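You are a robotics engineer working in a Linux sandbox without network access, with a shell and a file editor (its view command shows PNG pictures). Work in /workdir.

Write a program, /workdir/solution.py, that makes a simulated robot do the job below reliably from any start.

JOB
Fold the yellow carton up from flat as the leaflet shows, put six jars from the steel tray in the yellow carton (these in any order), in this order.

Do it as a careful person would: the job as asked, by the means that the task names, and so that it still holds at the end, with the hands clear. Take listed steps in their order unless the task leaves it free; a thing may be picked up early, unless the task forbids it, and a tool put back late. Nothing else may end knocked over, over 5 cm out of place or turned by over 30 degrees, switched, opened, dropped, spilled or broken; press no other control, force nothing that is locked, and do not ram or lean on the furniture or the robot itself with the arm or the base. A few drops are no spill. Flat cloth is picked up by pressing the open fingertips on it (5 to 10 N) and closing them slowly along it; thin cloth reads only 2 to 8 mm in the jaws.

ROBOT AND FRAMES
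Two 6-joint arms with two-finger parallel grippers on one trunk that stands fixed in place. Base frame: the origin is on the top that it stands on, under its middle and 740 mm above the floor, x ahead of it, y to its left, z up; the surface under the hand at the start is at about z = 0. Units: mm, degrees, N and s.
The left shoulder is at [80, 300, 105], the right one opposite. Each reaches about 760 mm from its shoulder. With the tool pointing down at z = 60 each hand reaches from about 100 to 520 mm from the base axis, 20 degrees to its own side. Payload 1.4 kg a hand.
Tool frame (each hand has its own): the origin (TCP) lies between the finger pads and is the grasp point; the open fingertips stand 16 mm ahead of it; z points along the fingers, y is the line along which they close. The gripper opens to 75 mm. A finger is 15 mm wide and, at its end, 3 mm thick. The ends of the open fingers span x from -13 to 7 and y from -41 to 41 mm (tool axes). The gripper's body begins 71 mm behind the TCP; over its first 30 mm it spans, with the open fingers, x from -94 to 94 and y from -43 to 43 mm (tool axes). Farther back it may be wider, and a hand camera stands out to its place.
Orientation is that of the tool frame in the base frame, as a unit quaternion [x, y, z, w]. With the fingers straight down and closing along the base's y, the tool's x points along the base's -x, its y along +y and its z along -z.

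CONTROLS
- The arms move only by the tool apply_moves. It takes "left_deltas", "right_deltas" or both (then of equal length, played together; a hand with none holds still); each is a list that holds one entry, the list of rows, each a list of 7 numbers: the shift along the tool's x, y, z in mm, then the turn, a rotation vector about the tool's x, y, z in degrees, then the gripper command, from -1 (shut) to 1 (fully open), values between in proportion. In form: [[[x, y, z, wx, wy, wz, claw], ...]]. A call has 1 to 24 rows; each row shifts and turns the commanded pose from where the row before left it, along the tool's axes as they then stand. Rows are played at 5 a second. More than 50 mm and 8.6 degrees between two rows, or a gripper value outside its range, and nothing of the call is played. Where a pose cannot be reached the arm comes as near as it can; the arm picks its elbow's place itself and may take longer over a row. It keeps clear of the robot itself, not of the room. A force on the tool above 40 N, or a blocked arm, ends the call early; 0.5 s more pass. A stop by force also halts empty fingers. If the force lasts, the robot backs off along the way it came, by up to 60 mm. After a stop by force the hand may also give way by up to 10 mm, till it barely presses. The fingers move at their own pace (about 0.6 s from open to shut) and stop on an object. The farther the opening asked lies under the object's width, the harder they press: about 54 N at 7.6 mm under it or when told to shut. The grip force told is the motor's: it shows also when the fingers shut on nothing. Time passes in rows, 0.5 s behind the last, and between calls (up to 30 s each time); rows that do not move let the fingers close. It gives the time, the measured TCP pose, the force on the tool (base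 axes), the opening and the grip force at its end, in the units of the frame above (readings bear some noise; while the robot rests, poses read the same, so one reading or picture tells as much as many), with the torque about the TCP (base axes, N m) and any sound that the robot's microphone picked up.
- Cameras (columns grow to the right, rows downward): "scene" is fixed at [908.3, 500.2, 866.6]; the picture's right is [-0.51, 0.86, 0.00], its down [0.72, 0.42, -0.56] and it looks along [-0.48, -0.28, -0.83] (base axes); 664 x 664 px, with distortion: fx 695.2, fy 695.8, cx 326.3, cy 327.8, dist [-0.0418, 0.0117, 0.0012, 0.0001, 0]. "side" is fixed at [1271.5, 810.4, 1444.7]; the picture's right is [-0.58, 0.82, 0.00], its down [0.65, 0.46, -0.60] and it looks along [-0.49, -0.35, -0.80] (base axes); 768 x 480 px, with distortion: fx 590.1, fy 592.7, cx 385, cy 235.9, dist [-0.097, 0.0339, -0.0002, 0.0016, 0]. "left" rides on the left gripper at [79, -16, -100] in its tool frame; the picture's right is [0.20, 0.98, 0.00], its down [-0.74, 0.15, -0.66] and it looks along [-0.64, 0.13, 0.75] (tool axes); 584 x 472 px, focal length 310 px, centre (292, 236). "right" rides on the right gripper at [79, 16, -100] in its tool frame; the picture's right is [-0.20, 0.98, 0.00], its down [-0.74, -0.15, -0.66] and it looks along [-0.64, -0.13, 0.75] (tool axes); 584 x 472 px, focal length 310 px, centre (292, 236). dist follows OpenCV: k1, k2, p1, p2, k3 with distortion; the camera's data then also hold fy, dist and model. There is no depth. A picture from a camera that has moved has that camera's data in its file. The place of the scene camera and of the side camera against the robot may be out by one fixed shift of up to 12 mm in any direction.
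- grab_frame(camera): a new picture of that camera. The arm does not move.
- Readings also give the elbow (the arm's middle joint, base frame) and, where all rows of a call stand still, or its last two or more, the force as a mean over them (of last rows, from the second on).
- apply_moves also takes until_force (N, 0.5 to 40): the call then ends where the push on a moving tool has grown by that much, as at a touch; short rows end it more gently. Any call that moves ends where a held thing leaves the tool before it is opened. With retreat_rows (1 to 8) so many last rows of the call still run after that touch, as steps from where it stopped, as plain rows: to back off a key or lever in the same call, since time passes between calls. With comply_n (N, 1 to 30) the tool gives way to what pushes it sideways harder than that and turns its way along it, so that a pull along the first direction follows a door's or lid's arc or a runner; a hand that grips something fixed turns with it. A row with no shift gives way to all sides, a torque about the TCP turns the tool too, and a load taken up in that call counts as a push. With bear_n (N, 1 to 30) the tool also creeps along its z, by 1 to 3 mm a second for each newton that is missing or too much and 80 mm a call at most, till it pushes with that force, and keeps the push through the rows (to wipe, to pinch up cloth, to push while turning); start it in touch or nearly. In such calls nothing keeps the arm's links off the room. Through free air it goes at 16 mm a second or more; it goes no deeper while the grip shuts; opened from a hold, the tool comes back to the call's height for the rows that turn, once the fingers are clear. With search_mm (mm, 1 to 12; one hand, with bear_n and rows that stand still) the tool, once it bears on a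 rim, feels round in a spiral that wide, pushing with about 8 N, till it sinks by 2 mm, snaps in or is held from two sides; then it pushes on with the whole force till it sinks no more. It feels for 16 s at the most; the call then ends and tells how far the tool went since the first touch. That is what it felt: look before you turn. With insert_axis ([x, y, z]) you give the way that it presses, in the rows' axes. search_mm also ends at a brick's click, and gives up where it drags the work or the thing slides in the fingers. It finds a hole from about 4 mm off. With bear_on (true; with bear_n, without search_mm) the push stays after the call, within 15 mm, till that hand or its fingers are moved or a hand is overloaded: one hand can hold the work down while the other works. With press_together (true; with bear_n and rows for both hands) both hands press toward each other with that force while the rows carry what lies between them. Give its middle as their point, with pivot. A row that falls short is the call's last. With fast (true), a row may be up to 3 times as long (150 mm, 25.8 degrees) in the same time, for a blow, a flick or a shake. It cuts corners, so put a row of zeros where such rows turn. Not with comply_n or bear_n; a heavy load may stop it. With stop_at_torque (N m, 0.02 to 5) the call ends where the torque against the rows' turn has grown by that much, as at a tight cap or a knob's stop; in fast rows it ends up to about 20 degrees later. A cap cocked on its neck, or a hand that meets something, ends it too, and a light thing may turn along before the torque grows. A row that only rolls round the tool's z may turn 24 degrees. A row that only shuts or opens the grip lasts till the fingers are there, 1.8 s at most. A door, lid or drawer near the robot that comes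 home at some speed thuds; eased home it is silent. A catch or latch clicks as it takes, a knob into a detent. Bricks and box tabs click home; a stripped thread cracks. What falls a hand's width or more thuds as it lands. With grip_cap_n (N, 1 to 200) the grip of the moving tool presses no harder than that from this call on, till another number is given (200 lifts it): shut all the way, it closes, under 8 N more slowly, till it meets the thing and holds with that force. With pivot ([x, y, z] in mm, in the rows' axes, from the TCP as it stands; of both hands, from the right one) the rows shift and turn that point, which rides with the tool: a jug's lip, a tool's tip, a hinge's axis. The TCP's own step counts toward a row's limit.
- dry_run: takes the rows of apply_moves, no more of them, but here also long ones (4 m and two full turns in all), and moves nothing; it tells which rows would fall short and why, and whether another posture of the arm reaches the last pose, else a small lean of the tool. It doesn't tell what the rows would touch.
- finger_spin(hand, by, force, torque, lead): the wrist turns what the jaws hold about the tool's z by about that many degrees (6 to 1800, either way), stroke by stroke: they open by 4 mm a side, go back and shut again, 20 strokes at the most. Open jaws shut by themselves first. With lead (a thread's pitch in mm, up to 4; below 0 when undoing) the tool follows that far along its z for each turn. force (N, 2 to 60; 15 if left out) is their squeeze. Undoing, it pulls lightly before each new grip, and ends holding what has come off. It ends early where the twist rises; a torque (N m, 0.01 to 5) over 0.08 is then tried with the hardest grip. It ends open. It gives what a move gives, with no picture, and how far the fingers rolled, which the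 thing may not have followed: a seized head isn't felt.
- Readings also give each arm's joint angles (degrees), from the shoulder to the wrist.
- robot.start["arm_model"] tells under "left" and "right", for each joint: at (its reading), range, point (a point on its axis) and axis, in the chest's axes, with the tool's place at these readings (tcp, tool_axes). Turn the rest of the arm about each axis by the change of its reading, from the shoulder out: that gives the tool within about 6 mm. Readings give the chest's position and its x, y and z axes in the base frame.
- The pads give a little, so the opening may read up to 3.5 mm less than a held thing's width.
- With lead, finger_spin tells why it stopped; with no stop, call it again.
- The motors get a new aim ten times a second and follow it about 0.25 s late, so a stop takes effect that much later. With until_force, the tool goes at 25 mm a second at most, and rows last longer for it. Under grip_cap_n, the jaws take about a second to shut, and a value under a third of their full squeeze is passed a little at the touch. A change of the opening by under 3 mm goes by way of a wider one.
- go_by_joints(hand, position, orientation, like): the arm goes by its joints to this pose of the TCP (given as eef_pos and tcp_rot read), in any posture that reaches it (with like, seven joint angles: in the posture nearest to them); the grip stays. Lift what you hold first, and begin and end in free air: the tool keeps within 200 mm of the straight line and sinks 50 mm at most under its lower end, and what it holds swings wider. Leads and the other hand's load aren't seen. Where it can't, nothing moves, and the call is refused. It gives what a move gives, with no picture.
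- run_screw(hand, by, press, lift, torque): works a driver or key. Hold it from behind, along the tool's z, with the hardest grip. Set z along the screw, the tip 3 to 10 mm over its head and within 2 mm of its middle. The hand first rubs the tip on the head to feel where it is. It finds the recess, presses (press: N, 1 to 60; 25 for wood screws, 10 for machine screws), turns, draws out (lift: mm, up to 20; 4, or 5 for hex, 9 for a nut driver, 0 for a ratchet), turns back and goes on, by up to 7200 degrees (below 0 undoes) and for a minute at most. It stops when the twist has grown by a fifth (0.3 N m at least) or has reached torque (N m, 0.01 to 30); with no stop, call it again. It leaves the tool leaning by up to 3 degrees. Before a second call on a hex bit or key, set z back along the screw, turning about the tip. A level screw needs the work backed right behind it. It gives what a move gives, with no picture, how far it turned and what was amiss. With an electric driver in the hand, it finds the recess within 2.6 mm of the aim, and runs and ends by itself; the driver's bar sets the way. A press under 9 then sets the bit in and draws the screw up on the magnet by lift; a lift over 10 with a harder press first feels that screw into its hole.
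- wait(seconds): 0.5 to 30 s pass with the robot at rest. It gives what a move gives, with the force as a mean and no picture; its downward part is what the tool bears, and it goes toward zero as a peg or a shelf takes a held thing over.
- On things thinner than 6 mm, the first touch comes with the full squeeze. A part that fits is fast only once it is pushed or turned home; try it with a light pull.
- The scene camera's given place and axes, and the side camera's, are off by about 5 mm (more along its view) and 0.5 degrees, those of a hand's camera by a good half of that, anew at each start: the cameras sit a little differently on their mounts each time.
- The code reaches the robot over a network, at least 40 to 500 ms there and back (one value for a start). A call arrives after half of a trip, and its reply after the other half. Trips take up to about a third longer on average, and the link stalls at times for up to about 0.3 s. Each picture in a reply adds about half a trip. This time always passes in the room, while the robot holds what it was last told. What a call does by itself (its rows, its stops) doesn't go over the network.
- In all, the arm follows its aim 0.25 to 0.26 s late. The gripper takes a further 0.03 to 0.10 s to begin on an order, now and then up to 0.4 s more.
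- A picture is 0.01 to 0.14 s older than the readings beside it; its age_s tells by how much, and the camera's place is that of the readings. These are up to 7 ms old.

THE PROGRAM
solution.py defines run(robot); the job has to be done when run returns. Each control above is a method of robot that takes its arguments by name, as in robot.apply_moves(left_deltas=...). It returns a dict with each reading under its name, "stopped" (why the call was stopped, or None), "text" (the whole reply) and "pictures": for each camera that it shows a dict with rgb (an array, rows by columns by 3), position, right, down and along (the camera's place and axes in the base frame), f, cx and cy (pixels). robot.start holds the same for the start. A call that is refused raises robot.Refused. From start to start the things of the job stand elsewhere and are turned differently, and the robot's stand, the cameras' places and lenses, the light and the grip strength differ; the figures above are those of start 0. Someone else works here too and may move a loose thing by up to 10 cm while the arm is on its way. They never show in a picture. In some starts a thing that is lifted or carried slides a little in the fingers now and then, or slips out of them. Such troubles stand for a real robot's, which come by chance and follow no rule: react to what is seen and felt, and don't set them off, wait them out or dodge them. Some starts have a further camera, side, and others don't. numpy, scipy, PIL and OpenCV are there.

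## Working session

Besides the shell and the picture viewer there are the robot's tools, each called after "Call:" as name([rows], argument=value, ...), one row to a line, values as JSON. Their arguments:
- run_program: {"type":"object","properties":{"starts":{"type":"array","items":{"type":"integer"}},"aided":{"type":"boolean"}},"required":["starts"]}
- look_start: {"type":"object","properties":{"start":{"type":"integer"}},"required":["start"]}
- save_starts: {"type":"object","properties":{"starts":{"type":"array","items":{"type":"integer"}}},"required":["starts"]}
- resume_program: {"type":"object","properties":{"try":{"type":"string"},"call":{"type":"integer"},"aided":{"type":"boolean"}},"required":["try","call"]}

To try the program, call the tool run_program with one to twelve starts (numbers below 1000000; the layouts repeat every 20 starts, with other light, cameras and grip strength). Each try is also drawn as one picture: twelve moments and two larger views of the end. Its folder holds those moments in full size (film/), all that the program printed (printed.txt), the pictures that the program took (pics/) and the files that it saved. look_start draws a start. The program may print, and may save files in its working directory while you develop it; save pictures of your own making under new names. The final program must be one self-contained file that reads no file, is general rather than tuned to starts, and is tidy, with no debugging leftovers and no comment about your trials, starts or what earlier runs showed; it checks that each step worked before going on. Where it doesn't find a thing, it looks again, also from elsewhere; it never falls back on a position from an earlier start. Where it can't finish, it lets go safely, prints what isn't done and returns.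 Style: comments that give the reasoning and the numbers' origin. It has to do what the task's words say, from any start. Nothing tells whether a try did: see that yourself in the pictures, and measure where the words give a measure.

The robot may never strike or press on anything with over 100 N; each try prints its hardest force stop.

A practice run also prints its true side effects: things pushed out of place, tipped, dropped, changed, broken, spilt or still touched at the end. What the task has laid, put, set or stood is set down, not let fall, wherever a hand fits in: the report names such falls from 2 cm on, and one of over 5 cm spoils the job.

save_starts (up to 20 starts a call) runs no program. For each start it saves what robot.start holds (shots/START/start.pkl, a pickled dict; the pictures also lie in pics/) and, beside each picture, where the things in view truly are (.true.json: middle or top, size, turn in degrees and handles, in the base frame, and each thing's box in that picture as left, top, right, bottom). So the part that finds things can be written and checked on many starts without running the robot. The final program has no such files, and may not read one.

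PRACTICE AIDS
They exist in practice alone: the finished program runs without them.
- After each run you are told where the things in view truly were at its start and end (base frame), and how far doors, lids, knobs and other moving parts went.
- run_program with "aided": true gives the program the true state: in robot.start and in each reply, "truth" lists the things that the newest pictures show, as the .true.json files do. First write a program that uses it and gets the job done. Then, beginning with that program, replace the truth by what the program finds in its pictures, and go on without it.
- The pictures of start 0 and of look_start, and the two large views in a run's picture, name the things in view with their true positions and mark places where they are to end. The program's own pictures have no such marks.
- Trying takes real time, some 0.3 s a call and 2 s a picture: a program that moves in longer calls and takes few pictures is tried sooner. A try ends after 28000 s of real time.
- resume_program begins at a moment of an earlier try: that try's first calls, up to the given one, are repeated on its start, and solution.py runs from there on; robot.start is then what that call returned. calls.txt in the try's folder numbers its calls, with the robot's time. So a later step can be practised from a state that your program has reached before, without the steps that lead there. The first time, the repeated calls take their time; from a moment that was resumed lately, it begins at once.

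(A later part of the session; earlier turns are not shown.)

```bash
cd /workdir && ls && wc -l src/*.py && cat src/g_fold.py
```

```text
F
L
S
dev
mk.sh
pics
runs
shots
solution.py
src
src_old1
src_old2
start0
v
  132 src/a_kin.py
  150 src/b_arm.py
  103 src/c_box.py
  177 src/d_plan.py
  397 src/e_see.py
  131 src/f_eyes.py
  537 src/g_fold.py
  238 src/h_jars.py
   12 src/i_main.py
 1877 total
# ---------------------------------------------------------------- moves on the card
# All in the carton's frame. A style is (place along the crease, sign, pitch), as in Hinge.grip.
# A crease gives like a spring up to its greatest bend so far and keeps about 0.6 of what goes beyond 17 degrees.

SLOPE = 38  # the fingers' slope when they take a flat flap; the wrist allows little less
WALL_DEPTH, WALL_BEND = 24, 146  # bent further, the hand meets the floor
EAR_BEND = 160
END_LENGTH = OUTER + TOP + INNER
END_DEPTH, END_BEND = 68, 97  # the pinch spans the two upper creases, so that only the lowest gives; more wedges the walls apart
INNER_DEPTH, ROLL = 23, 152  # rolled further, the gripper's body meets the long walls
INNER_GRIP = INNER - INNER_DEPTH
WALL_STYLES = list(itertools.product((-90, -45, 0, 45, 90), SIDES, range(-30, 31, 10)))
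LIFT_STYLES = list(itertools.product((0,), SIDES, (0,)))  # pitched, the gripper's body meets the edge of so deep a pinch
END_STYLES = list(itertools.product((0,), SIDES, range(-30, 31, 10)))
EAR_STYLES = list(itertools.product(SIDES, (-15, 0, 15)))


def run_up(tips, inward, length=12):
    """A pushing fingertip's points, begun that far short of the edge, where it is set down."""
    return np.vstack([tips[0] - length * inward, tips[1:]])


def flap_lie(carton, crease):
    """How far a flap's free edge is from its crease, the slope of that line, and the flap's slope at the edge."""
    if crease[0] == "wall":
        return WALL, max(0, carton.folds[crease]), max(0, carton.folds[crease])
    slopes = np.maximum(0, np.cumsum([carton.folds[crease] for crease in end_creases(crease[1])]))
    out, up = [OUTER, TOP, INNER] @ cos(slopes), [OUTER, TOP, INNER] @ sin(slopes)
    return np.hypot(out, up), angle(up, out), slopes[-1]


def catch_slope(lie):
    return max(SLOPE, lie[1] + 8, lie[2])


def catch_ways(hinge, length, depth, lie, place, sign, pitch):
    """Takes a flap that overhangs the table: in from outside with one finger beneath it, then up and shut
    together, so that its edge stays where it first lay on that finger. A long flap leaves the open jaws
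    little play, so they come in on a slant that keeps the upper finger off it till the last."""
    (chord, start, _), slope = lie, catch_slope(lie)
    out, up = hinge.flap(slope)
    held = hinge.grip(slope, length - depth, place, sign, pitch)

    def lifted(deg, spare=0):
        edge = hinge.point + place * hinge.along + np.interp(deg, (start, slope), (chord, length)) * hinge.flap(deg)[0]
        gap = min(75, CARD + depth * sin(slope - deg) / cos(slope - deg) + spare)
        return at_tip(edge - depth * out - up * CARD / 2, held.R, gap, -sign)

    beyond, above = hinge.flap(start)
    under = lifted(start, 26).but(-9 * above)
    outside = under.but(beyond * (depth * cos(slope - start) + 12) + above * 0.3 * (depth - WALL_DEPTH))
    rising = [lifted(deg) for deg in np.linspace(start, slope - 8, 4)]
    return [outside, under, rising[0]] + rising + [held] * 2


def bend_ways(flap, start, end, radius, place, sign, pitch, step=8):
    """Swings a pinched panel. flap(deg) gives its crease and that crease's fold when the panel slopes by deg."""
    return [hinge.grip(fold, radius, place, sign, pitch).but(2 * Z) for hinge, fold in map(flap, span(start, end, step))]


def plain(hinge):
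    return lambda deg: (hinge, deg)


def ear_job(hinge, start, end, step):
    """Swings an ear, pinched from above 55 mm from its crease and about 20 mm deep."""
    def job(sign, pitch):
        ways = []
        for deg in np.r_[start, span(start, end, step)]:
            out, up = hinge.flap(deg)
            R = tool(out * sin(pitch) - hinge.along * cos(pitch), sign * up)
            ways.append(at_tip(hinge.point + 55 * out + 26 * hinge.along, R, 0))
        return ways
    return job


def end_hinge(hinge, outer, top):
    """The inner wall's crease, for these folds of the two creases below it."""
    return hinge.next(outer, OUTER).next(top, TOP)


def end_flap(carton, side):
    """How an end bends when its inner wall is turned. The loose carton takes up no sideways force,
    so all three creases carry the same moment, and each gives like a spring up to its former
    greatest bend. Beyond that it is the top crease that is to yield."""
    hinge = carton.hinge(("outer", side))
    rest = np.array([carton.folds[crease] for crease in end_creases(side)])
    worked = np.clip(np.maximum(rest, 0) / 0.6 + 13, rest + 1, np.maximum(92, rest + 1))
    folds = np.array([2 * rest - worked, worked, worked + [0, 100, 0]])

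    def flap(deg):
        outer, top = (np.interp(deg, folds.sum(1), folds[:, k]) for k in (0, 1))
        return end_hinge(hinge, outer, top), deg - outer - top
    return flap


def rolled_way(carton, side, sign, pitch):
    """The pinch on the inner wall at the end of the roll, with the outer wall upright."""
    return end_hinge(carton.hinge(("outer", side)), 91, ROLL - 104).grip(13, INNER_GRIP, 0, sign, pitch)


def roll_ways(carton, side, sign, pitch):
    """The waypoints that take an end's inner wall, and those that roll it over the carton."""
    hinge, flap = carton.hinge(("outer", side)), end_flap(carton, side)
    rest = min(ROLL, sum(carton.folds[crease] for crease in end_creases(side)))
    start = max(68, rest)  # the wrist may not reach a flatter pose, so the closing fingers lift the flap to this
    out, up = hinge.flap(start)

    def lifted(deg, spare=0):
        inner, fold = flap(deg)
        gap = CARD + INNER_DEPTH * sin(start - deg) / cos(start - deg)
        tip = inner.point + INNER * inner.flap(fold)[0] - INNER_DEPTH * out + up * (gap - CARD) / 2
        return at_tip(tip, hinge.grip(start, 0, 0, sign, pitch).R, gap, 0).but(gap=gap + spare)

    taken = [lifted(rest, 30)] * 2 + [lifted(rest, 10)] + [lifted(deg) for deg in np.linspace(rest, start, 3)]
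    ways = [inner.grip(fold, INNER_GRIP, 0, sign, pitch) for inner, fold in map(flap, span(start, ROLL, 4.5))]
    last = rolled_way(carton, side, sign, pitch)
    ways += [last.but(p - last.p) for p in np.linspace(ways[-1].p, last.p, int(norm(ways[-1].p - last.p) / 4) + 1)[1:]]
    # The two upper creases are about equally strong, but the tabs only reach their slots if the upper bend lies in
    # the top one. A push downward loads that one the more. It may begin once the pinch is inside the outer wall's
    # foot; a pull inward, against the table's friction, keeps that wall upright under it.
    rolled = []
    for way in ways:
        inside = (hinge.point - way.p - TIP * way.R[:, 2]) @ hinge.out
        down, inward, drag = (np.interp(inside, at, (0, most)) for at, most in (((-4, 14), 9), ((-21, 5), 3), ((-4, 30), 6)))
        rolled.append(way.but(-drag * hinge.out, force=-down * Z - inward * hinge.out))
    return taken + [lifted(start, -CARD)] * 2, rolled


def press_way(hinge, sign, pitch, roll, lean, gap, finger, down, inward, slide):
    """One fingertip (1: the one toward the carton's middle) bears on the inner wall, which is turned
    by roll against the upright outer wall. The fingers slope by lean."""
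    top = np.clip(roll - 12, 0, 92)
    inner = end_hinge(hinge, 90, top)
    out, up = inner.flap(roll - top)
    R = hinge.grip(lean, 0, 0, sign, pitch).R
    tip = inner.point + (INNER_GRIP + slide) * out - up * CARD / 2
    return at_tip(tip, R, gap, finger * sign, -down * Z - inward * hinge.out)


# The hand cannot follow the inner wall down into the carton, so it goes on by pressing. The upper finger
# presses the wall level, while the other opens wide enough to pass its edge. The fingers meet on it and the inner one takes over; the other opens out past the
# outer wall. The inner finger then sweeps the wall down and in, till the fingers stand astride both walls;
# it slides near to the wall's edge, or the tabs would jam on the floor.
# Rows: steps to it, share of the pitch, then the arguments of press_way from roll on.
PRESS = np.array([
    (0, 1, 62, ROLL, 3, -1, 7, 1, 0), (4, 1, 66, 146, 22, -1, 7, 1, 0), (8, 0.6, 78, 118, 46, -1, 7, 1, 0),
    (4, 0.3, 92, 106, 46, -1, 6.5, 0.5, 0), (7, 0.3, 94, 78, 46, -1, 6, 0.5, 0), (5, 0.3, 92, 78, 0, -1, 5.5, 0.5, 0),
    (5, 0.3, 90, 116, 0, 1, 4.5, 0.5, 3), (7, 0.3, 90, 116, 60, 1, 4.5, 0.5, 3), (3, 0.3, 104, 94, 60, 1, 5, 0.5, 3),
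    (4, 0.3, 128, 92, 42, 1, 6, 0, 2), (3, 0.3, 145, 94, 35, 1, 7, 0, 9), (3, 0.3, 152, 96, 32, 1, 5, 0, 17),
    (4, 0.3, 180, 88, 8, 1, 0, 0, 17)])


def press_ways(carton, side, sign, pitch):
    rows = np.vstack([np.linspace(a[1:], b[1:], int(b[0]) + 1)[1:] for a, b in zip(PRESS, PRESS[1:])])
    ways = [press_way(carton.hinge(("outer", side)), sign, pitch * share, *key) for share, *key in rows]
    for way, gap in zip(ways[1:], rows[:, 3]):
        way.gap = gap  # the fingers answer a row sooner than the arm
    return ways


def seat_way(carton, side, sign, pitch):
    """Fingers astride an end's two walls, their tips some 15 mm over the floor."""
    return press_way(carton.hinge(("outer", side)), sign, pitch * PRESS[-1, 1], 180, 90, 8, 1, 0, 0, 15).but(gap=0)


# ---------------------------------------------------------------- handling the carton

def strain(joints):
    """A cost for working near the joints' limits."""
    return np.where(joints < 1, np.inf, np.maximum(0, 9 - joints) ** 2 * 8)


class Work:
    """What the steps share. A rating gives, for places of the carton, a cost and the best style for a step."""

    def __init__(self, arm, eyes):
        self.arm, self.eyes = arm, eyes

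    @property
    def carton(self):
        return self.eyes.carton

    def table(self):
        """For planning the carton's way, the tray and the jars on it count as one block."""
        table, tray = self.eyes.table(False), Block(self.eyes.tray, TRAY, 0, JAR_TOP)
        return Table(table.edge, [tray] + [b for b in table.blocks if tray.distance(np.r_[b.place[:2], 0]) > -20])

    def play(self, ways, **options):
        return self.arm.play(self.carton.ways(ways), **options)

    def holds(self):
        return 0.9 < self.arm.gap < 12  # pinched card reads about 2 mm, empty jaws 0

    def until(self, done, step, tries, failure):
        """Repeats a step till it is seen to have worked."""
        for _ in range(tries):
            if done():
                return
            try:
                step()
            except Trouble as trouble:
                failure = f"{failure.split(' (')[0]} ({trouble})"
                self.arm.withdraw()
                self.eyes.look(self.carton)
        if not done():
            raise Trouble(failure)

    def approach(self, way, back=45):
        """Over the walls to a spot behind the waypoint, a last look, then straight in."""
        arm = self.arm
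        way, = self.carton.ways([way])
        behind = way.but(back=back)
        above = arm.eased(behind.but(max(0, 62 - lowest(behind)) * Z))
        behind = arm.eased(behind)
        arm.play(arm.route(above, max(75, self.carton.rim()[:, 2].max() + 20)))
        self.eyes.confirm()
        return arm.glide(above, behind) * bool(above.p[2] > behind.p[2] + 5) + arm.glide(behind, way, 18) * bool(back)

    def let_go(self, gap=30, back=45):
        arm = self.arm
        here = arm.aim.but(gap=gap)
        arm.play([here, here] + arm.glide(here, arm.eased(here.but(back=back))), insist=True)

    def shove(self, landing, start, end, pose, down, drag, check):
        """Sets the shut fingertips down at landing and pushes from start to end. pose(tip) gives the waypoint."""
        arm, heading, inward = self.arm, unit(end - start), unit(start - landing)
        before = pose(landing)
        above = arm.eased(before.but((JAR_TOP + 10) * Z))
        arm.play(arm.route(above, 130))
        check()
        press = drag * heading - down * Z
        tips = np.linspace(start, end, int(norm(end - start) / 10) + 2) - 3 * inward
        ways = [pose(tip).but(force=press) for tip in tips]
        softly = arm.glide(above, before.but(18 * Z)) + [before.but(z * Z) for z in (9, 4, 1)] + [before.but(force=-down * Z)]
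        pushed = arm.play(softly + arm.line(before, ways[0], 6) + ways[1:])
        short = np.clip((ways[-1].p - arm.now.p) @ heading, 0, 25)  # friction holds the soft arm back
        if pushed and short > 4:
            arm.play(arm.line(ways[-1], pose(tips[-1] + short * heading).but(force=press), 6))
        here = arm.now.but(-3 * heading, gap=0)
        free = here.but(10 * Z - 2 * heading)
        arm.play([here, free] + arm.glide(free, arm.eased(free.but(JAR_TOP * Z))))

    def push(self, rate):
        """One straight push on the flat blank's edge, toward a place that rates well."""
        arm, carton, table = self.arm, self.carton, self.table()
        goals = PLACES.reshape(-1, 3)
        goals = goals[abs(wrap(goals[:, 2] - carton.place[2])) < 75]
        costs = rate(goals)[0] + 4 * abs(wrap(goals[:, 2] - carton.place[2]))  # great turns are hard to foresee
        goals, costs = goals[np.isfinite(costs)], costs[np.isfinite(costs)]
        if not len(goals):
            raise Trouble("there is no room to bring a wall to the table's edge")
        edge, rim = HALF_V + WALL, carton.rim()
        spots = [([u, -v * edge, 0], v * Y) for v in SIDES for u in (-110, -70, -35, 0, 35, 70, 110)]
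        spots += [([u * 180, -v * (edge - 6), 0], v * Y) for u in SIDES for v in SIDES]
        spots += [([u * (HALF_U + END_LENGTH), v, 0], -u * X) for u in SIDES for v in (-75, 0, 75)]

        def stances(tips, inward):
            """Of the ways in which the hand can stand, the one that goes farthest; and its room at each tip."""
            options = []
            for lean, roll in itertools.product((0.3, 0.55), (90, -90, 0, 180)):
                R = tool(-Z - lean * inward, rot(Z, roll) @ inward)
                p, axes = tips - TIP * R[:, 2], np.tile(R, (len(tips), 1, 1))
                options.append((R, np.minimum(3 * ease(arm, p, axes)[1], table.hand_room(p, axes))))
                if options[-1][1].min() > 12:
                    break
            return max(options, key=lambda option: (np.append(option[1] < 6, True).argmax(), option[1].min()))

        def blocked(track, tips, inward):
            room = table.room(rim, track)
            tips = run_up(tips, inward)
            return ((room < min(4, room[0] - 3)) | (stances(tips, inward)[1] < 6) | (table.clearance(tips) < 6) |
                    (tips[:, 1] > table.edge - 15) | (track[:, 1] > max(table.edge - 50, track[0, 1])))

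        track, tips, inward = plan_shove(
            carton.place, spots, 135, blocked, lambda track: (costs + 8 * apart(track[:, None], goals, 170)).min(1))
        path = run_up(tips, inward)
        R = stances(path, inward)[0]
        # The tip bears lightly on the table, so that it cannot ride up on the card.
        self.shove(path[0], tips[0], tips[-1], lambda tip: at_tip(tip, R, 0), 2, 2.5, self.eyes.confirm)
        self.eyes.look(carton.moved(track[-1]))

    def carry(self, rate):
        """Slides the carton, held by a standing wall, along the first leg of the way to a place that rates well."""
        arm, carton = self.arm, self.carton
        for spots in ((0,), (-85, 85)):  # at a wall's middle if it can be
            grips = [carton.hinge(("wall", side)).grip(carton.folds["wall", side], WALL - 26, spot, sign, 0)
                     for side in SIDES if carton.folds["wall", side] > 50 for sign in SIDES for spot in spots]
            legs = plan_carry(arm, self.table(), carton, grips, lambda places: rate(places)[0])
            if legs:
                break
        else:
            raise Trouble("there is no room to turn the carton")
        grip, places = legs[0]
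        places = np.vstack([carton.place, places[1:-1], places[-1]])
        places[:, 2] = np.degrees(np.unwrap(np.radians(places[:, 2])))
        places[1:-1] = (places[:-2] + places[1:-1] + places[2:]) / 3
        arm.play(self.approach(grip.but(gap=44), 35) + carton.ways([grip] * 3))
        if self.holds():
            ways = [carton.moved(place).ways([grip.but(3 * Z)])[0] for place in places]
            arm.play(ways)
            here = arm.now
            carton = carton.moved(places[np.argmin([norm(w.p - here.p) + norm(rotvec(w.R.T @ here.R)) for w in ways])])
        self.let_go()
        self.eyes.look(carton)

    def bring(self, rate):
        """Moves the carton till it lies where the next step can be done; gives that step's style."""
        for attempt in range(7):
            cost, style = rate(self.carton.place[None])
            if cost[0] < 350 + 150 * attempt:
                return style[0]
            standing = any(self.carton.folds["wall", side] > 50 for side in SIDES)
            (self.carry if standing else self.push)(rate)
        raise Trouble("the carton could not be brought into place")


class Folder(Work):
    """The leaflet's steps."""

    def __init__(self, arm, eyes):
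        super().__init__(arm, eyes)
        self.clicked = set()

    def fold(self):
        def each(things, done, step, failure):
            left = list(things)
            while left:
                thing = left.pop(self.handiest(left))
                self.until(lambda: done(thing), lambda: step(thing), 7, failure)

        def over(deg):
            return lambda crease: self.carton.folds[crease] > deg

        walls, ears, ends = ([crease for crease in CREASES if crease[0] == name] for name in ("wall", "ear", "outer"))
        each(walls, over(68), self.raise_wall, "a long wall is not up")
        each(ears, over(62), self.fold_ear, "an ear is not folded in")
        each(ends, over(38), self.lift_end, "an outer end wall is not up")
        each([("inner", side) for side in SIDES], self.locked, self.lock_end, "an end is not locked")

    def handiest(self, creases):
        """Which of these creases to work next: one that is in reach, else the one that faces the table's edge."""
        def effort(crease):
            cost = self.rating(crease)(self.carton.place[None])[0][0]
            return min(cost, 600) - 100 * (rot(Z, self.carton.place[2]) @ self.carton.hinge(
                ("outer", crease[1]) if crease[0] == "inner" else crease).out)[1]
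        return np.argmin([effort(crease) for crease in creases])

    def rating(self, crease):
        return {"wall": self.wall_rating, "ear": self.ear_rating, "outer": self.lift_rating,
                "inner": self.lock_rating}[crease[0]](crease)

    def edge_rating(self, crease, length, depth, bend, styles, overhang, slack, swept):
        """For taking a flap where it overhangs the table's edge; a finger cannot get under it on the table."""
        arm, table, hinge = self.arm, self.table(), self.carton.hinge(crease)
        lie = flap_lie(self.carton, crease)

        def job(*style):
            return (catch_ways(hinge, length, depth, lie, *style)[:2] +
                    bend_ways(plain(hinge), lie[1], bend, length - depth, *style, 37))

        def rate(places):
            cost, chosen = np.full(len(places), np.inf), np.zeros(len(places), int)
            facing = (rot(Z, places[:, 2]) @ hinge.out)[:, 1]
            for place in sorted({style[0] for style in styles}):
                tip = placed([hinge.point + place * hinge.along + length * hinge.out], places)[:, 0]
                over = tip[:, 1] - table.edge - 12 * np.sqrt(1 - np.minimum(facing ** 2, 1)) - overhang * facing
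                near = np.flatnonzero((facing > 0.5) & (over > -6) & (over < slack))
                room = table.room(swept, places[near])
                near, room = near[room > 0], room[room > 0]
                some = np.flatnonzero(np.array(styles)[:, 0] == place)
                best, joints = best_style(arm, table, job, [styles[i] for i in some], places[near])
                price = (strain(joints) + np.maximum(0, 20 - room) ** 2 + abs(np.array(styles)[some[best]]) @ [0.5, 0, 4] +
                         np.maximum(0, 270 - places[near, 0]) ** 2 / 3 +  # nearer, the ears swing against the arm's foot
                         (over[near] - 8) ** 2 * np.where(over[near] < 8, 1, (20 / slack) ** 2))
                better = price < cost[near]
                cost[near[better]], chosen[near[better]] = price[better], some[best[better]]
            return cost, chosen
        return rate

    def bend(self, crease, styles, length, depth, bend, hold, rest):
        """Takes a flap at the table's edge, bends it past where it is to stay, and leads it back.
        Gives the fold that it should be left with."""
        style = styles[self.bring(self.rating(crease))]
        arm, hinge, lie = self.arm, self.carton.hinge(crease), flap_lie(self.carton, crease)
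        ways, slope = catch_ways(hinge, length, depth, lie, *style), catch_slope(lie)
        there = arm.play(self.approach(ways[0], 0) + self.carton.ways(arm.line(ways[0], ways[1], 12) + ways[2:]), insist=True)
        if not (there and self.holds() and (crease[0] == "wall" or self.deep_enough(crease, slope)) and
                self.play(bend_ways(plain(hinge), slope, bend, length - depth, *style))):
            return self.carton.folds[crease]
        arm.wait(hold)  # a crease that is held gives in further
        self.play(bend_ways(plain(hinge), bend, rest + 6, length - depth, *style))
        return rest

    # ------------------------------------------------------------ leaflet 2: the long walls

    def wall_rating(self, wall):
        swept = np.vstack([self.carton.moved(folds={wall: deg}).rim() for deg in (15, 90, WALL_BEND)])
        return self.edge_rating(wall, WALL, WALL_DEPTH, WALL_BEND, WALL_STYLES, 34, 60, np.unique(swept, axis=0))

    def raise_wall(self, wall):
        rest = self.bend(wall, WALL_STYLES, WALL, WALL_DEPTH, WALL_BEND, 6, 81)
        self.let_go()
        self.eyes.look(self.carton.moved(folds={wall: rest}), [wall])

    # ------------------------------------------------------------ leaflet 3: the ears

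    def ear_rating(self, ear):
        """A place is the better, the more of the other unfolded ears are in reach there too."""
        arm, carton, table = self.arm, self.carton, self.table()

        def rate(places):
            def reached(ear):
                job = ear_job(carton.hinge(ear), carton.folds[ear], EAR_BEND, 40)
                return best_style(arm, table, lambda *style: [job(*style)[0].but(back=20)] + job(*style), EAR_STYLES, places)
            chosen, joints = reached(ear)
            cost = strain(joints + 2)
            if len(places) > 1:
                for other in CREASES:
                    if other[0] == "ear" and other != ear and carton.folds[other] < 62:
                        cost += np.minimum(strain(reached(other)[1] + 2), 500)
            return cost, chosen
        return rate

    def fold_ear(self, ear):
        style = EAR_STYLES[self.bring(self.rating(ear))]
        arm, hinge, rest = self.arm, self.carton.hinge(ear), self.carton.folds[ear]
        ways = ear_job(hinge, rest, EAR_BEND, 8)(*style)
        arm.play(self.approach(ways[0].but(gap=44), 35) + self.carton.ways([ways[0]] * 3))
        if self.holds() and self.play(ways[1:]):
            arm.wait(1)
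            self.play(ear_job(hinge, EAR_BEND, 94, 8)(*style)[1:])
            rest = 82
        self.let_go(24)
        self.eyes.look(self.carton.moved(folds={ear: rest}), [ear])

    # ------------------------------------------------------------ leaflet 4: the outer end walls

    def lift_rating(self, outer):
        swept = np.vstack([self.carton.moved(folds={outer: deg}).rim() for deg in (15, 60)])
        return self.edge_rating(outer, END_LENGTH, END_DEPTH, END_BEND, LIFT_STYLES, 80, 100, np.unique(swept, axis=0))

    def deep_enough(self, outer, slope):
        """Whether the pinch reaches past the top crease; by as much as the carton was pushed away, it does not."""
        pinched = self.carton.moved(folds=zip(end_creases(outer[1]), (slope, 0, 0)))
        seen, share = self.eyes.match(pinched)
        tip = [self.carton.hinge(outer).point, np.zeros(3)]
        (crease, middle), (moved, _) = pinched.world(tip), seen.world(tip)
        return share < 0.6 or (crease - moved) @ unit(crease - middle) < 12

    def lift_end(self, outer):
        rest = self.bend(outer, LIFT_STYLES, END_LENGTH, END_DEPTH, END_BEND, 4, 52)
        self.let_go(30, 85)
        self.eyes.look(self.carton.moved(folds={outer: rest}), end_creases(outer[1]))

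    # ------------------------------------------------------------ leaflet 5: the inner walls

    def tucked(self, side):
        return sum(self.carton.folds[crease] for crease in end_creases(side)) > 225

    def locked(self, inner):
        return inner in self.clicked and self.tucked(inner[1])

    def lock_rating(self, inner):
        """The end must lie on the table, or the carton tips when it is pressed. It must face the table's edge:
        any other way, the forearm comes too near to the leaflet or to the arm's own foot."""
        arm, carton, table, side = self.arm, self.carton, self.table(), inner[1]
        tucked, drifted = self.tucked(side), carton.rim() - 15 * side * X  # the hand drags the carton a little

        def job(_, sign, pitch):
            if tucked:
                return [seat_way(carton, side, sign, pitch).but(back=back) for back in (0, 40)]
            taken, rolled = roll_ways(carton, side, sign, pitch)
            return [taken[0].but(back=25)] + rolled[::-5][::-1] + press_ways(carton, side, sign, pitch)[::-6][::-1]

        def rate(places):
            cost, chosen = np.full(len(places), np.inf), np.zeros(len(places), int)
            inside = table.edge - placed([[side * HALF_U, v, 0] for v in (-40, 40)], places)[..., 1].max(1)
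            askew = abs(wrap(places[:, 2] - 90 * side))
            near = np.flatnonzero((inside > 0) & (askew < 35))
            chosen[near], joints = best_style(arm, table, job, END_STYLES, places[near])
            cost[near] = (strain(joints) + 6 * abs(np.array(END_STYLES)[chosen[near], -1]) + askew[near] ** 2 / 2 +
                          np.maximum(0, 14 - inside[near]) ** 2 + np.clip(12 - table.room(drifted, places[near]), 0, 15) ** 2)
            return cost, chosen
        return rate

    def roll_end(self, side, style):
        """Rolls the inner wall over, and presses it down till the fingers stand astride both walls."""
        arm = self.arm
        taken, rolled = roll_ways(self.carton, side, *style)
        there = arm.play(self.approach(taken[0], 30) + self.carton.ways(taken[1:]), insist=True)
        if not (there and self.holds() and self.play(rolled, insist=True) and self.holds()):
            return False
        # The carton has slid along with the hand.
        planned, = self.carton.ways([rolled_way(self.carton, side, *style)])
        self.eyes.carton = self.carton.moved(self.carton.place + (arm.now.p - planned.p) * [1, 1, 0])
        ways = press_ways(self.carton, side, *style)
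        # The pauses between calls fall where one finger rests on the level wall.
        if not all(self.play(part, insist=True) for part in (ways[:16], ways[16:33])) or self.holds():
            return False  # if the fingers did not meet, the wall has got between them
        return all(self.play(part, insist=True) for part in (ways[33:43], ways[43:]))

    def seat_end(self, seat):
        """Squeezed hard, the two walls stand askew and the tabs stay over their slots. Held lightly and pushed
        down, the fingers slide on the outer wall and draw the inner one home. True if both walls were held."""
        arm, clicks = self.arm, self.arm.clicks
        for squeeze in (10, 17):
            self.play([seat.but(force=-Z)] * 3, insist=True, grip_cap_n=200)
            if not (6 < arm.gap < 11 and arm.now.p[2] < seat.p[2] + 9):
                return False
            self.play([seat] * 3, insist=True, grip_cap_n=squeeze)
            for force in np.linspace(8, 15 + 1.1 * squeeze, 4):  # the fingers slide at about 1.5 times the squeeze
                if arm.clicks == clicks:
                    self.play([seat.but(force=-force * Z)] * 2, insist=True)
            if arm.clicks > clicks:
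                break
            loose = arm.now.but(gap=13)
            arm.play([loose] * 2 + self.carton.ways([seat.but(gap=13)] * 2), insist=True, grip_cap_n=200)
        return True

    def lock_end(self, inner):
        arm, side = self.arm, inner[1]
        if self.carton.folds["outer", side] < 33:  # a failed roll has drawn the outer wall down again
            return self.lift_end(("outer", side))
        _, *style = END_STYLES[self.bring(self.rating(inner))]
        clicks, seat = arm.clicks, seat_way(self.carton, side, *style)
        astride = arm.play(self.approach(seat.but(gap=50), 55)) if self.tucked(side) else self.roll_end(side, style)
        held = astride and self.seat_end(seat)
        if arm.clicks > clicks:
            self.clicked.add(inner)
        arm.play([arm.now] * 2 + [arm.now.but(gap=60)] * 2, insist=True, grip_cap_n=200)
        self.let_go(60, 60)
        done = held and inner in self.clicked
        guess = self.carton.moved(folds=zip(end_creases(side), END_STATES[-1 if done else -4]))
        self.eyes.look(guess, end_creases(side), [] if done else [self.eyes.peer(guess, side)])
```

```bash
cd /workdir && cat src/h_jars.py src/i_main.py
```

```text
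# ---------------------------------------------------------------- the jars

GRIP_HEIGHT = 84  # over a jar's foot: on its lid and neck, so that it hangs upright
SLOTS = np.array([[u, v, 0] for u in (-78, 0, 78) for v in (-42, 42)], float)  # even room to walls and neighbours
EASY_REACH = 635  # further from the arm's axis, the hand lies so flat that its camera meets the carton's wall
JAR_HULL = np.array([[JAR_RADIUS * cos(a), JAR_RADIUS * sin(a), z - GRIP_HEIGHT] for a in range(0, 360, 45) for z in (0, 50)])
TRAY_RIM = np.vstack([np.linspace(a, b, 8) for a, b in zip(TRAY_CORNERS, np.roll(TRAY_CORNERS, 1, 0))])


def radius(points):
    return norm(points[..., :2] - BASE[:2])


def bearing(point):
    return angle(point[1] - BASE[1], point[0] - BASE[0])


def jar_way(spot, foot, heading, tilt, gap=0):
    """The grip on an upright jar whose foot is that high; the fingers lean out by tilt, toward heading."""
    out = rot(Z, heading) @ X
    return Way([*spot[:2], foot + GRIP_HEIGHT], tool(out * sin(tilt) - Z * cos(tilt), np.cross(Z, out)), gap)


def tray_stance(tips, sign):
    """Poses that put the shut tips there, leaning out no more than the reach asks, the camera to one side."""
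    out = unit((tips - BASE) * [1, 1, 0])
    tilt = np.clip((radius(tips) - 430) * 0.225, 8, 62)[..., None]
    z, y = out * sin(tilt) - Z * cos(tilt), sign * (out * cos(tilt) + Z * sin(tilt))
    return tips - TIP * z, np.stack([np.cross(y, z), y, z], -1)


class Packer(Work):
    """Puts the jars in the finished carton."""

    def pack(self):
        self.until(lambda: self.loading_rating(self.carton.place[None])[0][0] < 500,
                   lambda: self.carry(self.loading_rating), 4, "the carton is not set down where it can be filled")
        self.take_stock(tray=True)
        self.home = self.eyes.tray
        try:
            self.until(lambda: len(self.packed()) == 6, self.next_jar, 16, "not all six jars are in the carton")
        finally:
            self.until(lambda: self.astray(self.eyes.tray) < 1, self.return_tray, 7, "the tray is not back in its place")

    def loading_rating(self, places):
        """Wholly on the table, clear of the arm's foot, and short of where the tray will be drawn to."""
        reaches = radius(self.eyes.jars) if len(self.eyes.jars) else np.array([EASY_REACH])
        limit = max(385, reaches.min() - max(0, reaches.max() - EASY_REACH) - 100)
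        corners = placed(self.carton.panels()["floor",][0], places)
        faults = [2 * (corners[..., 1].max(1) - self.eyes.edge + 8), radius(corners).max(1) - limit,
                  225 - radius(placed(SLOTS, places)).min(1), 0.5 * (40 - self.table().room(self.carton.rim(), places))]
        return (np.maximum(faults, 0) ** 2).sum(0), np.zeros(len(places), int)

    def inside(self, place, half):
        """Which of the jars stand within that rectangle."""
        return Block(place, half).distance(np.c_[self.eyes.jars, np.zeros(len(self.eyes.jars))]) < -10

    def packed(self):
        return self.eyes.jars[self.inside(self.carton.place, (HALF_U, HALF_V))]

    def waiting(self):
        return self.eyes.jars[~self.inside(self.carton.place, (HALF_U, HALF_V))]

    def take_stock(self, tray=False):
        """Finds the carton and all the jars, and the tray if asked; the arm steps aside while a jar is missing."""
        eyes = self.eyes
        eyes.look(self.carton)
        for joints in ASIDE:
            if len(eyes.jars) < 6:
                eyes.go(joints)
                eyes.look(self.carton)
        if tray:
            eyes.tray = find_tray(eyes.view, eyes.tray[:2], eyes.tray[2] + np.arange(-36, 37, 2), 135, self.waiting())

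    def next_jar(self):
        waiting = self.waiting()
        if not len(waiting):
            self.take_stock()
            raise Trouble("a jar is not to be seen")
        on_tray = self.eyes.jars[self.inside(self.eyes.tray, TRAY)]
        if len(on_tray) and radius(on_tray).max() > EASY_REACH + 15:
            self.draw_tray(on_tray)
        else:
            self.move_jar(waiting[radius(waiting).argmin()])

    # ------------------------------------------------------------ the tray, whose far jars are out of reach

    def slide_tray(self, price):
        """One straight push of a fingertip on the tray's rim, from inside or from outside."""
        arm, eyes = self.arm, self.eyes
        fixed = Table(eyes.edge, eyes.table(False).blocks[:2] + self.carton.walls() + [TURRET])
        jars = Table(eyes.edge, eyes.table(False).blocks[2:] + [POLE])
        rim = [(np.array([u, side * TRAY[1], 4]), side * Y) for side in SIDES for u in (-115, -65, -43, -20, 0, 20, 43, 65, 115)]
        rim += [(np.array([side * TRAY[0], v, 4]), side * X) for side in SIDES for v in (-70, -22, 0, 22, 70)]
        spots = [(spot - 6 * out, out) for spot, out in rim] + [(spot - 2 * out, -out) for spot, out in rim]  # it slopes
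        spots += [(corner - 7 * np.sign(corner) + 4 * Z, unit(np.sign(corner))) for corner in TRAY_CORNERS]

        def stances(track, tips):
            """The side for the camera that lets the hand go farthest; and its room at each tip."""
            options, back = [], rot(Z, eyes.tray[2] - track[:, 2])  # the jars ride along with the tray
            for sign in SIDES:
                p, R = tray_stance(tips, sign)
                riding = np.einsum("nij,nj->ni", back, p - track * [1, 1, 0]) + eyes.tray * [1, 1, 0]
                options.append((sign, np.min([3 * ease(arm, p, R)[1], fixed.hand_room(p, R), fixed.clearance(tips) - 8,
                                              jars.hand_room(riding, back @ R, np.vstack([BALLS, FLANKS]), -99)], 0)))
            return max(options, key=lambda option: (np.append(option[1] < 7, True).argmax(), option[1].min()))

        def inside(tips, inward):
            return inward[:2] @ (tips[0, :2] - eyes.tray[:2]) > 0

        def path(tips, inward):
            return run_up(tips, inward, 12 if inside(tips, inward) else 24)  # the rim is seen to about 10 mm

        def room(track):
            rims = placed(TRAY_RIM, track)
            return np.minimum.accumulate(np.minimum(fixed.clearance(rims).min(1), eyes.edge + 30 - rims[..., 1].max(1)))

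        def blocked(track, tips, inward):
            if radius(tips[0]) > 715:
                return np.ones(len(track), bool)
            spare = room(track)
            return (spare < min(0, spare[0] - 3)) | (stances(track, path(tips, inward))[1] < 7)

        track, tips, inward = plan_shove(eyes.tray, spots, 90, blocked,
                                         lambda track: price(track) + np.maximum(0, 22 - room(track)) ** 2 / 3)
        sign = stances(track, path(tips, inward))[0]

        def check():
            seen = find_tray(eyes.masked(eyes.snap()), eyes.tray[:2], eyes.tray[2] + np.arange(-24, 25, 3), 110, self.waiting())
            if apart(seen, eyes.tray, 80) > 25:
                self.take_stock(tray=True)
                raise Trouble("the tray has been moved")

        # The tip bears on the tray's floor or on the table, so that it cannot ride up over the rim.
        down, drag = (5, 1.5) if inside(tips, inward) else (2, 3)
        self.shove(path(tips, inward)[0], tips[0], tips[-1], lambda tip: Way(*tray_stance(tip, sign), 0),
                   down, drag + 0.6 * len(self.waiting()), check)
        eyes.tray = track[len(track) * 3 // 5]  # it is sought round here, whether it has gone all the way or not
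        self.take_stock(tray=True)

    def draw_tray(self, jars):
        tray = self.eyes.tray
        own = np.c_[jars - tray[:2], np.zeros(len(jars))] @ rot(Z, tray[2])
        self.slide_tray(lambda track: 10 * np.maximum(0, radius(placed(own, track)).max(1) - EASY_REACH + 10) +
                        wrap(track[:, 2] - self.home[2]) ** 2 / 2)

    def astray(self, places):
        """How far the tray is from its own place. Under 1 is about half of what the task allows: 26 mm and 15 degrees."""
        return np.hypot(norm((places - self.home)[..., :2]) / 26, wrap(places[..., 2] - self.home[2]) / 15)

    def return_tray(self):
        self.take_stock(tray=True)
        if self.astray(self.eyes.tray) >= 1:
            self.slide_tray(lambda track: 260 * self.astray(track))

    # ------------------------------------------------------------ one jar

    def room(self, table, ways, loaded=False):
        """The least room (mm, or 3 for each degree to a joint's limit) along these waypoints."""
        p, R = np.array([way.p for way in ways]), np.array([way.R for way in ways])
        half = max(ways[0].gap, 53) / 2 + 4
        fingers = np.array([(x, side * half, z, 4) for side in SIDES for x, z in ((4, 12), (-6, 12), (4, -20), (-30, -20))])
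        room = min(3 * ease(self.arm, p, R)[1].min(), table.hand_room(p, R, np.vstack([BALLS, fingers])).min())
        return min(room, table.clearance(p[:, None] + JAR_HULL).min()) if loaded else room

    def passage(self, table, tilt, jar, heading, slot, final):
        """The way from just over the jar's place to over its slot, as low as the things between allow; and its room."""
        options = []
        lifted = jar - 14 * unit(jar - BASE[:2])
        for foot in (76, 124):
            for climb in (0.25, 0.45, 0.7):
                ways = [jar_way(lifted + (slot - lifted) * share, 32 + (foot - 32) * min(1, share / climb),
                                heading + (final - heading) * share, tilt) for share in np.linspace(0, 1, 13)]
                options.append((min(15, self.room(table, ways, True)), ways))
        return max(options, key=lambda option: option[0])

    def free_slots(self):
        """The empty places in the carton, the near ones first, each shifted a little away from jars that crowd it."""
        shifts = np.array([[u, v, 0] for u in range(-10, 11, 2) for v in range(-10, 11, 2)])
        slots = []
        for slot in SLOTS:
            spots = self.carton.world(slot + shifts)[:, :2]
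            to_walls = ([HALF_U - 9, HALF_V - 2] - abs(slot + shifts)[:, :2]).min(1) - JAR_RADIUS
            to_jars = norm(spots[:, None] - self.packed()).min(1, initial=99) - 2 * JAR_RADIUS
            best = (np.minimum(np.minimum(to_walls + 12, to_jars), 25) - 0.2 * norm(shifts)).argmax()
            slots += [spots[best]] * bool(to_jars[best] > 8)
        return sorted(slots, key=radius)

    def plan_jar(self, jar):
        """The grip for a jar, the way to a free slot, and the pose that sets it down there."""
        table = self.eyes.table(but=jar).plus(self.carton.walls() + [TURRET])
        foot = JAR_TOP - 100 if Block(self.eyes.tray, TRAY).distance(np.r_[jar, 0]) < 0 else 0
        slots = self.free_slots()
        best = -4, None  # as a last resort a finger may brush a neighbour
        for tilt in range(15, 61, 5):
            grips = [(jar_way(jar, foot, bearing(jar) + turn, tilt, 75), bearing(jar) + turn) for turn in (0, -15, 15, -30, 30)]
            rooms = [min(12, self.room(table, [grip.but(back=back) for back in (0, 35, 70)] + [grip.but(15 * Z)])) for grip, _ in grips]
            (grip, heading), grip_room = grips[np.argmax(rooms)], max(rooms)
            # Near slots are filled first, with the near jars, which allow the most upright hand.
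            for slot in slots * bool(grip_room > best[0]):
                sets = [(jar_way(slot, CARD, bearing(slot) + turn, tilt, 66), bearing(slot) + turn)
                        for turn in (0, -10, 10, -20, 20, -35, 35, -50, 50)]
                rooms = [min(10, self.room(table, [way, way.but(40 * Z), way.but(20 * Z, back=50)])) for way, _ in sets]
                down, final = sets[np.argmax(rooms)]
                if max(rooms) > best[0]:
                    room, ways = self.passage(table, tilt, jar, heading, slot, final)
                    if min(room, grip_room, max(rooms)) > best[0]:
                        best = min(room, grip_room, max(rooms)), (grip, ways, down)
                if best[0] >= 8:
                    return best[1]
        if best[1] is None:
            raise Trouble("a jar is out of reach")
        return best[1]

    def move_jar(self, jar):
        arm, eyes = self.arm, self.eyes
        grip, passage, down = self.plan_jar(jar)
        above = arm.eased(grip.but(20 * Z, back=70))
        arm.play(arm.route(above, 130))
        lids = find_lids(eyes.snap(), JAR_TOP, jar - 20, jar + 20)
        if not np.any(norm(lids - jar) < 6):
            self.take_stock(tray=True)
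            raise Trouble("a jar has been moved")
        near = grip.but(back=35)
        arm.play(arm.glide(above, near))
        sag = np.clip(arm.aim.p - arm.now.p, -12, 12)  # the soft arm rests off its aim
        arm.play(arm.line(near, grip.but(sag), 12) + [grip.but(sag)] + [grip.but(sag, gap=0)] * 3)
        if 44 < arm.gap < 60 and arm.play([grip.but(sag + 14 * Z, gap=0)] + [way.but(sag * Z) for way in passage]) and arm.gap > 44:
            sag = np.clip(arm.aim.p - arm.now.p, -12, 12)
            seated = down.but(sag, gap=0)
            arm.play(arm.line(passage[-1].but(sag), seated.but(12 * Z), 20) + [seated.but(4 * Z), seated.but(force=-4 * Z)])
            here = arm.now.but(gap=66)
            arm.play([here] * 3 + arm.glide(here, arm.eased(here.but(25 * Z, back=55)), 15), insist=True)
        else:
            arm.withdraw()
        self.take_stock()


def run(robot):
    arm = Arm(robot)
    eyes = Eyes(arm)
    stage = "The carton is not folded and the jars are not in it"
    try:
        eyes.survey()
        Folder(arm, eyes).fold()
        stage = "The carton is folded, but the job is not finished"
        Packer(arm, eyes).pack()
    except (Trouble, robot.Refused) as trouble:
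        print(f"{stage}: {trouble}.")
        arm.withdraw()
```

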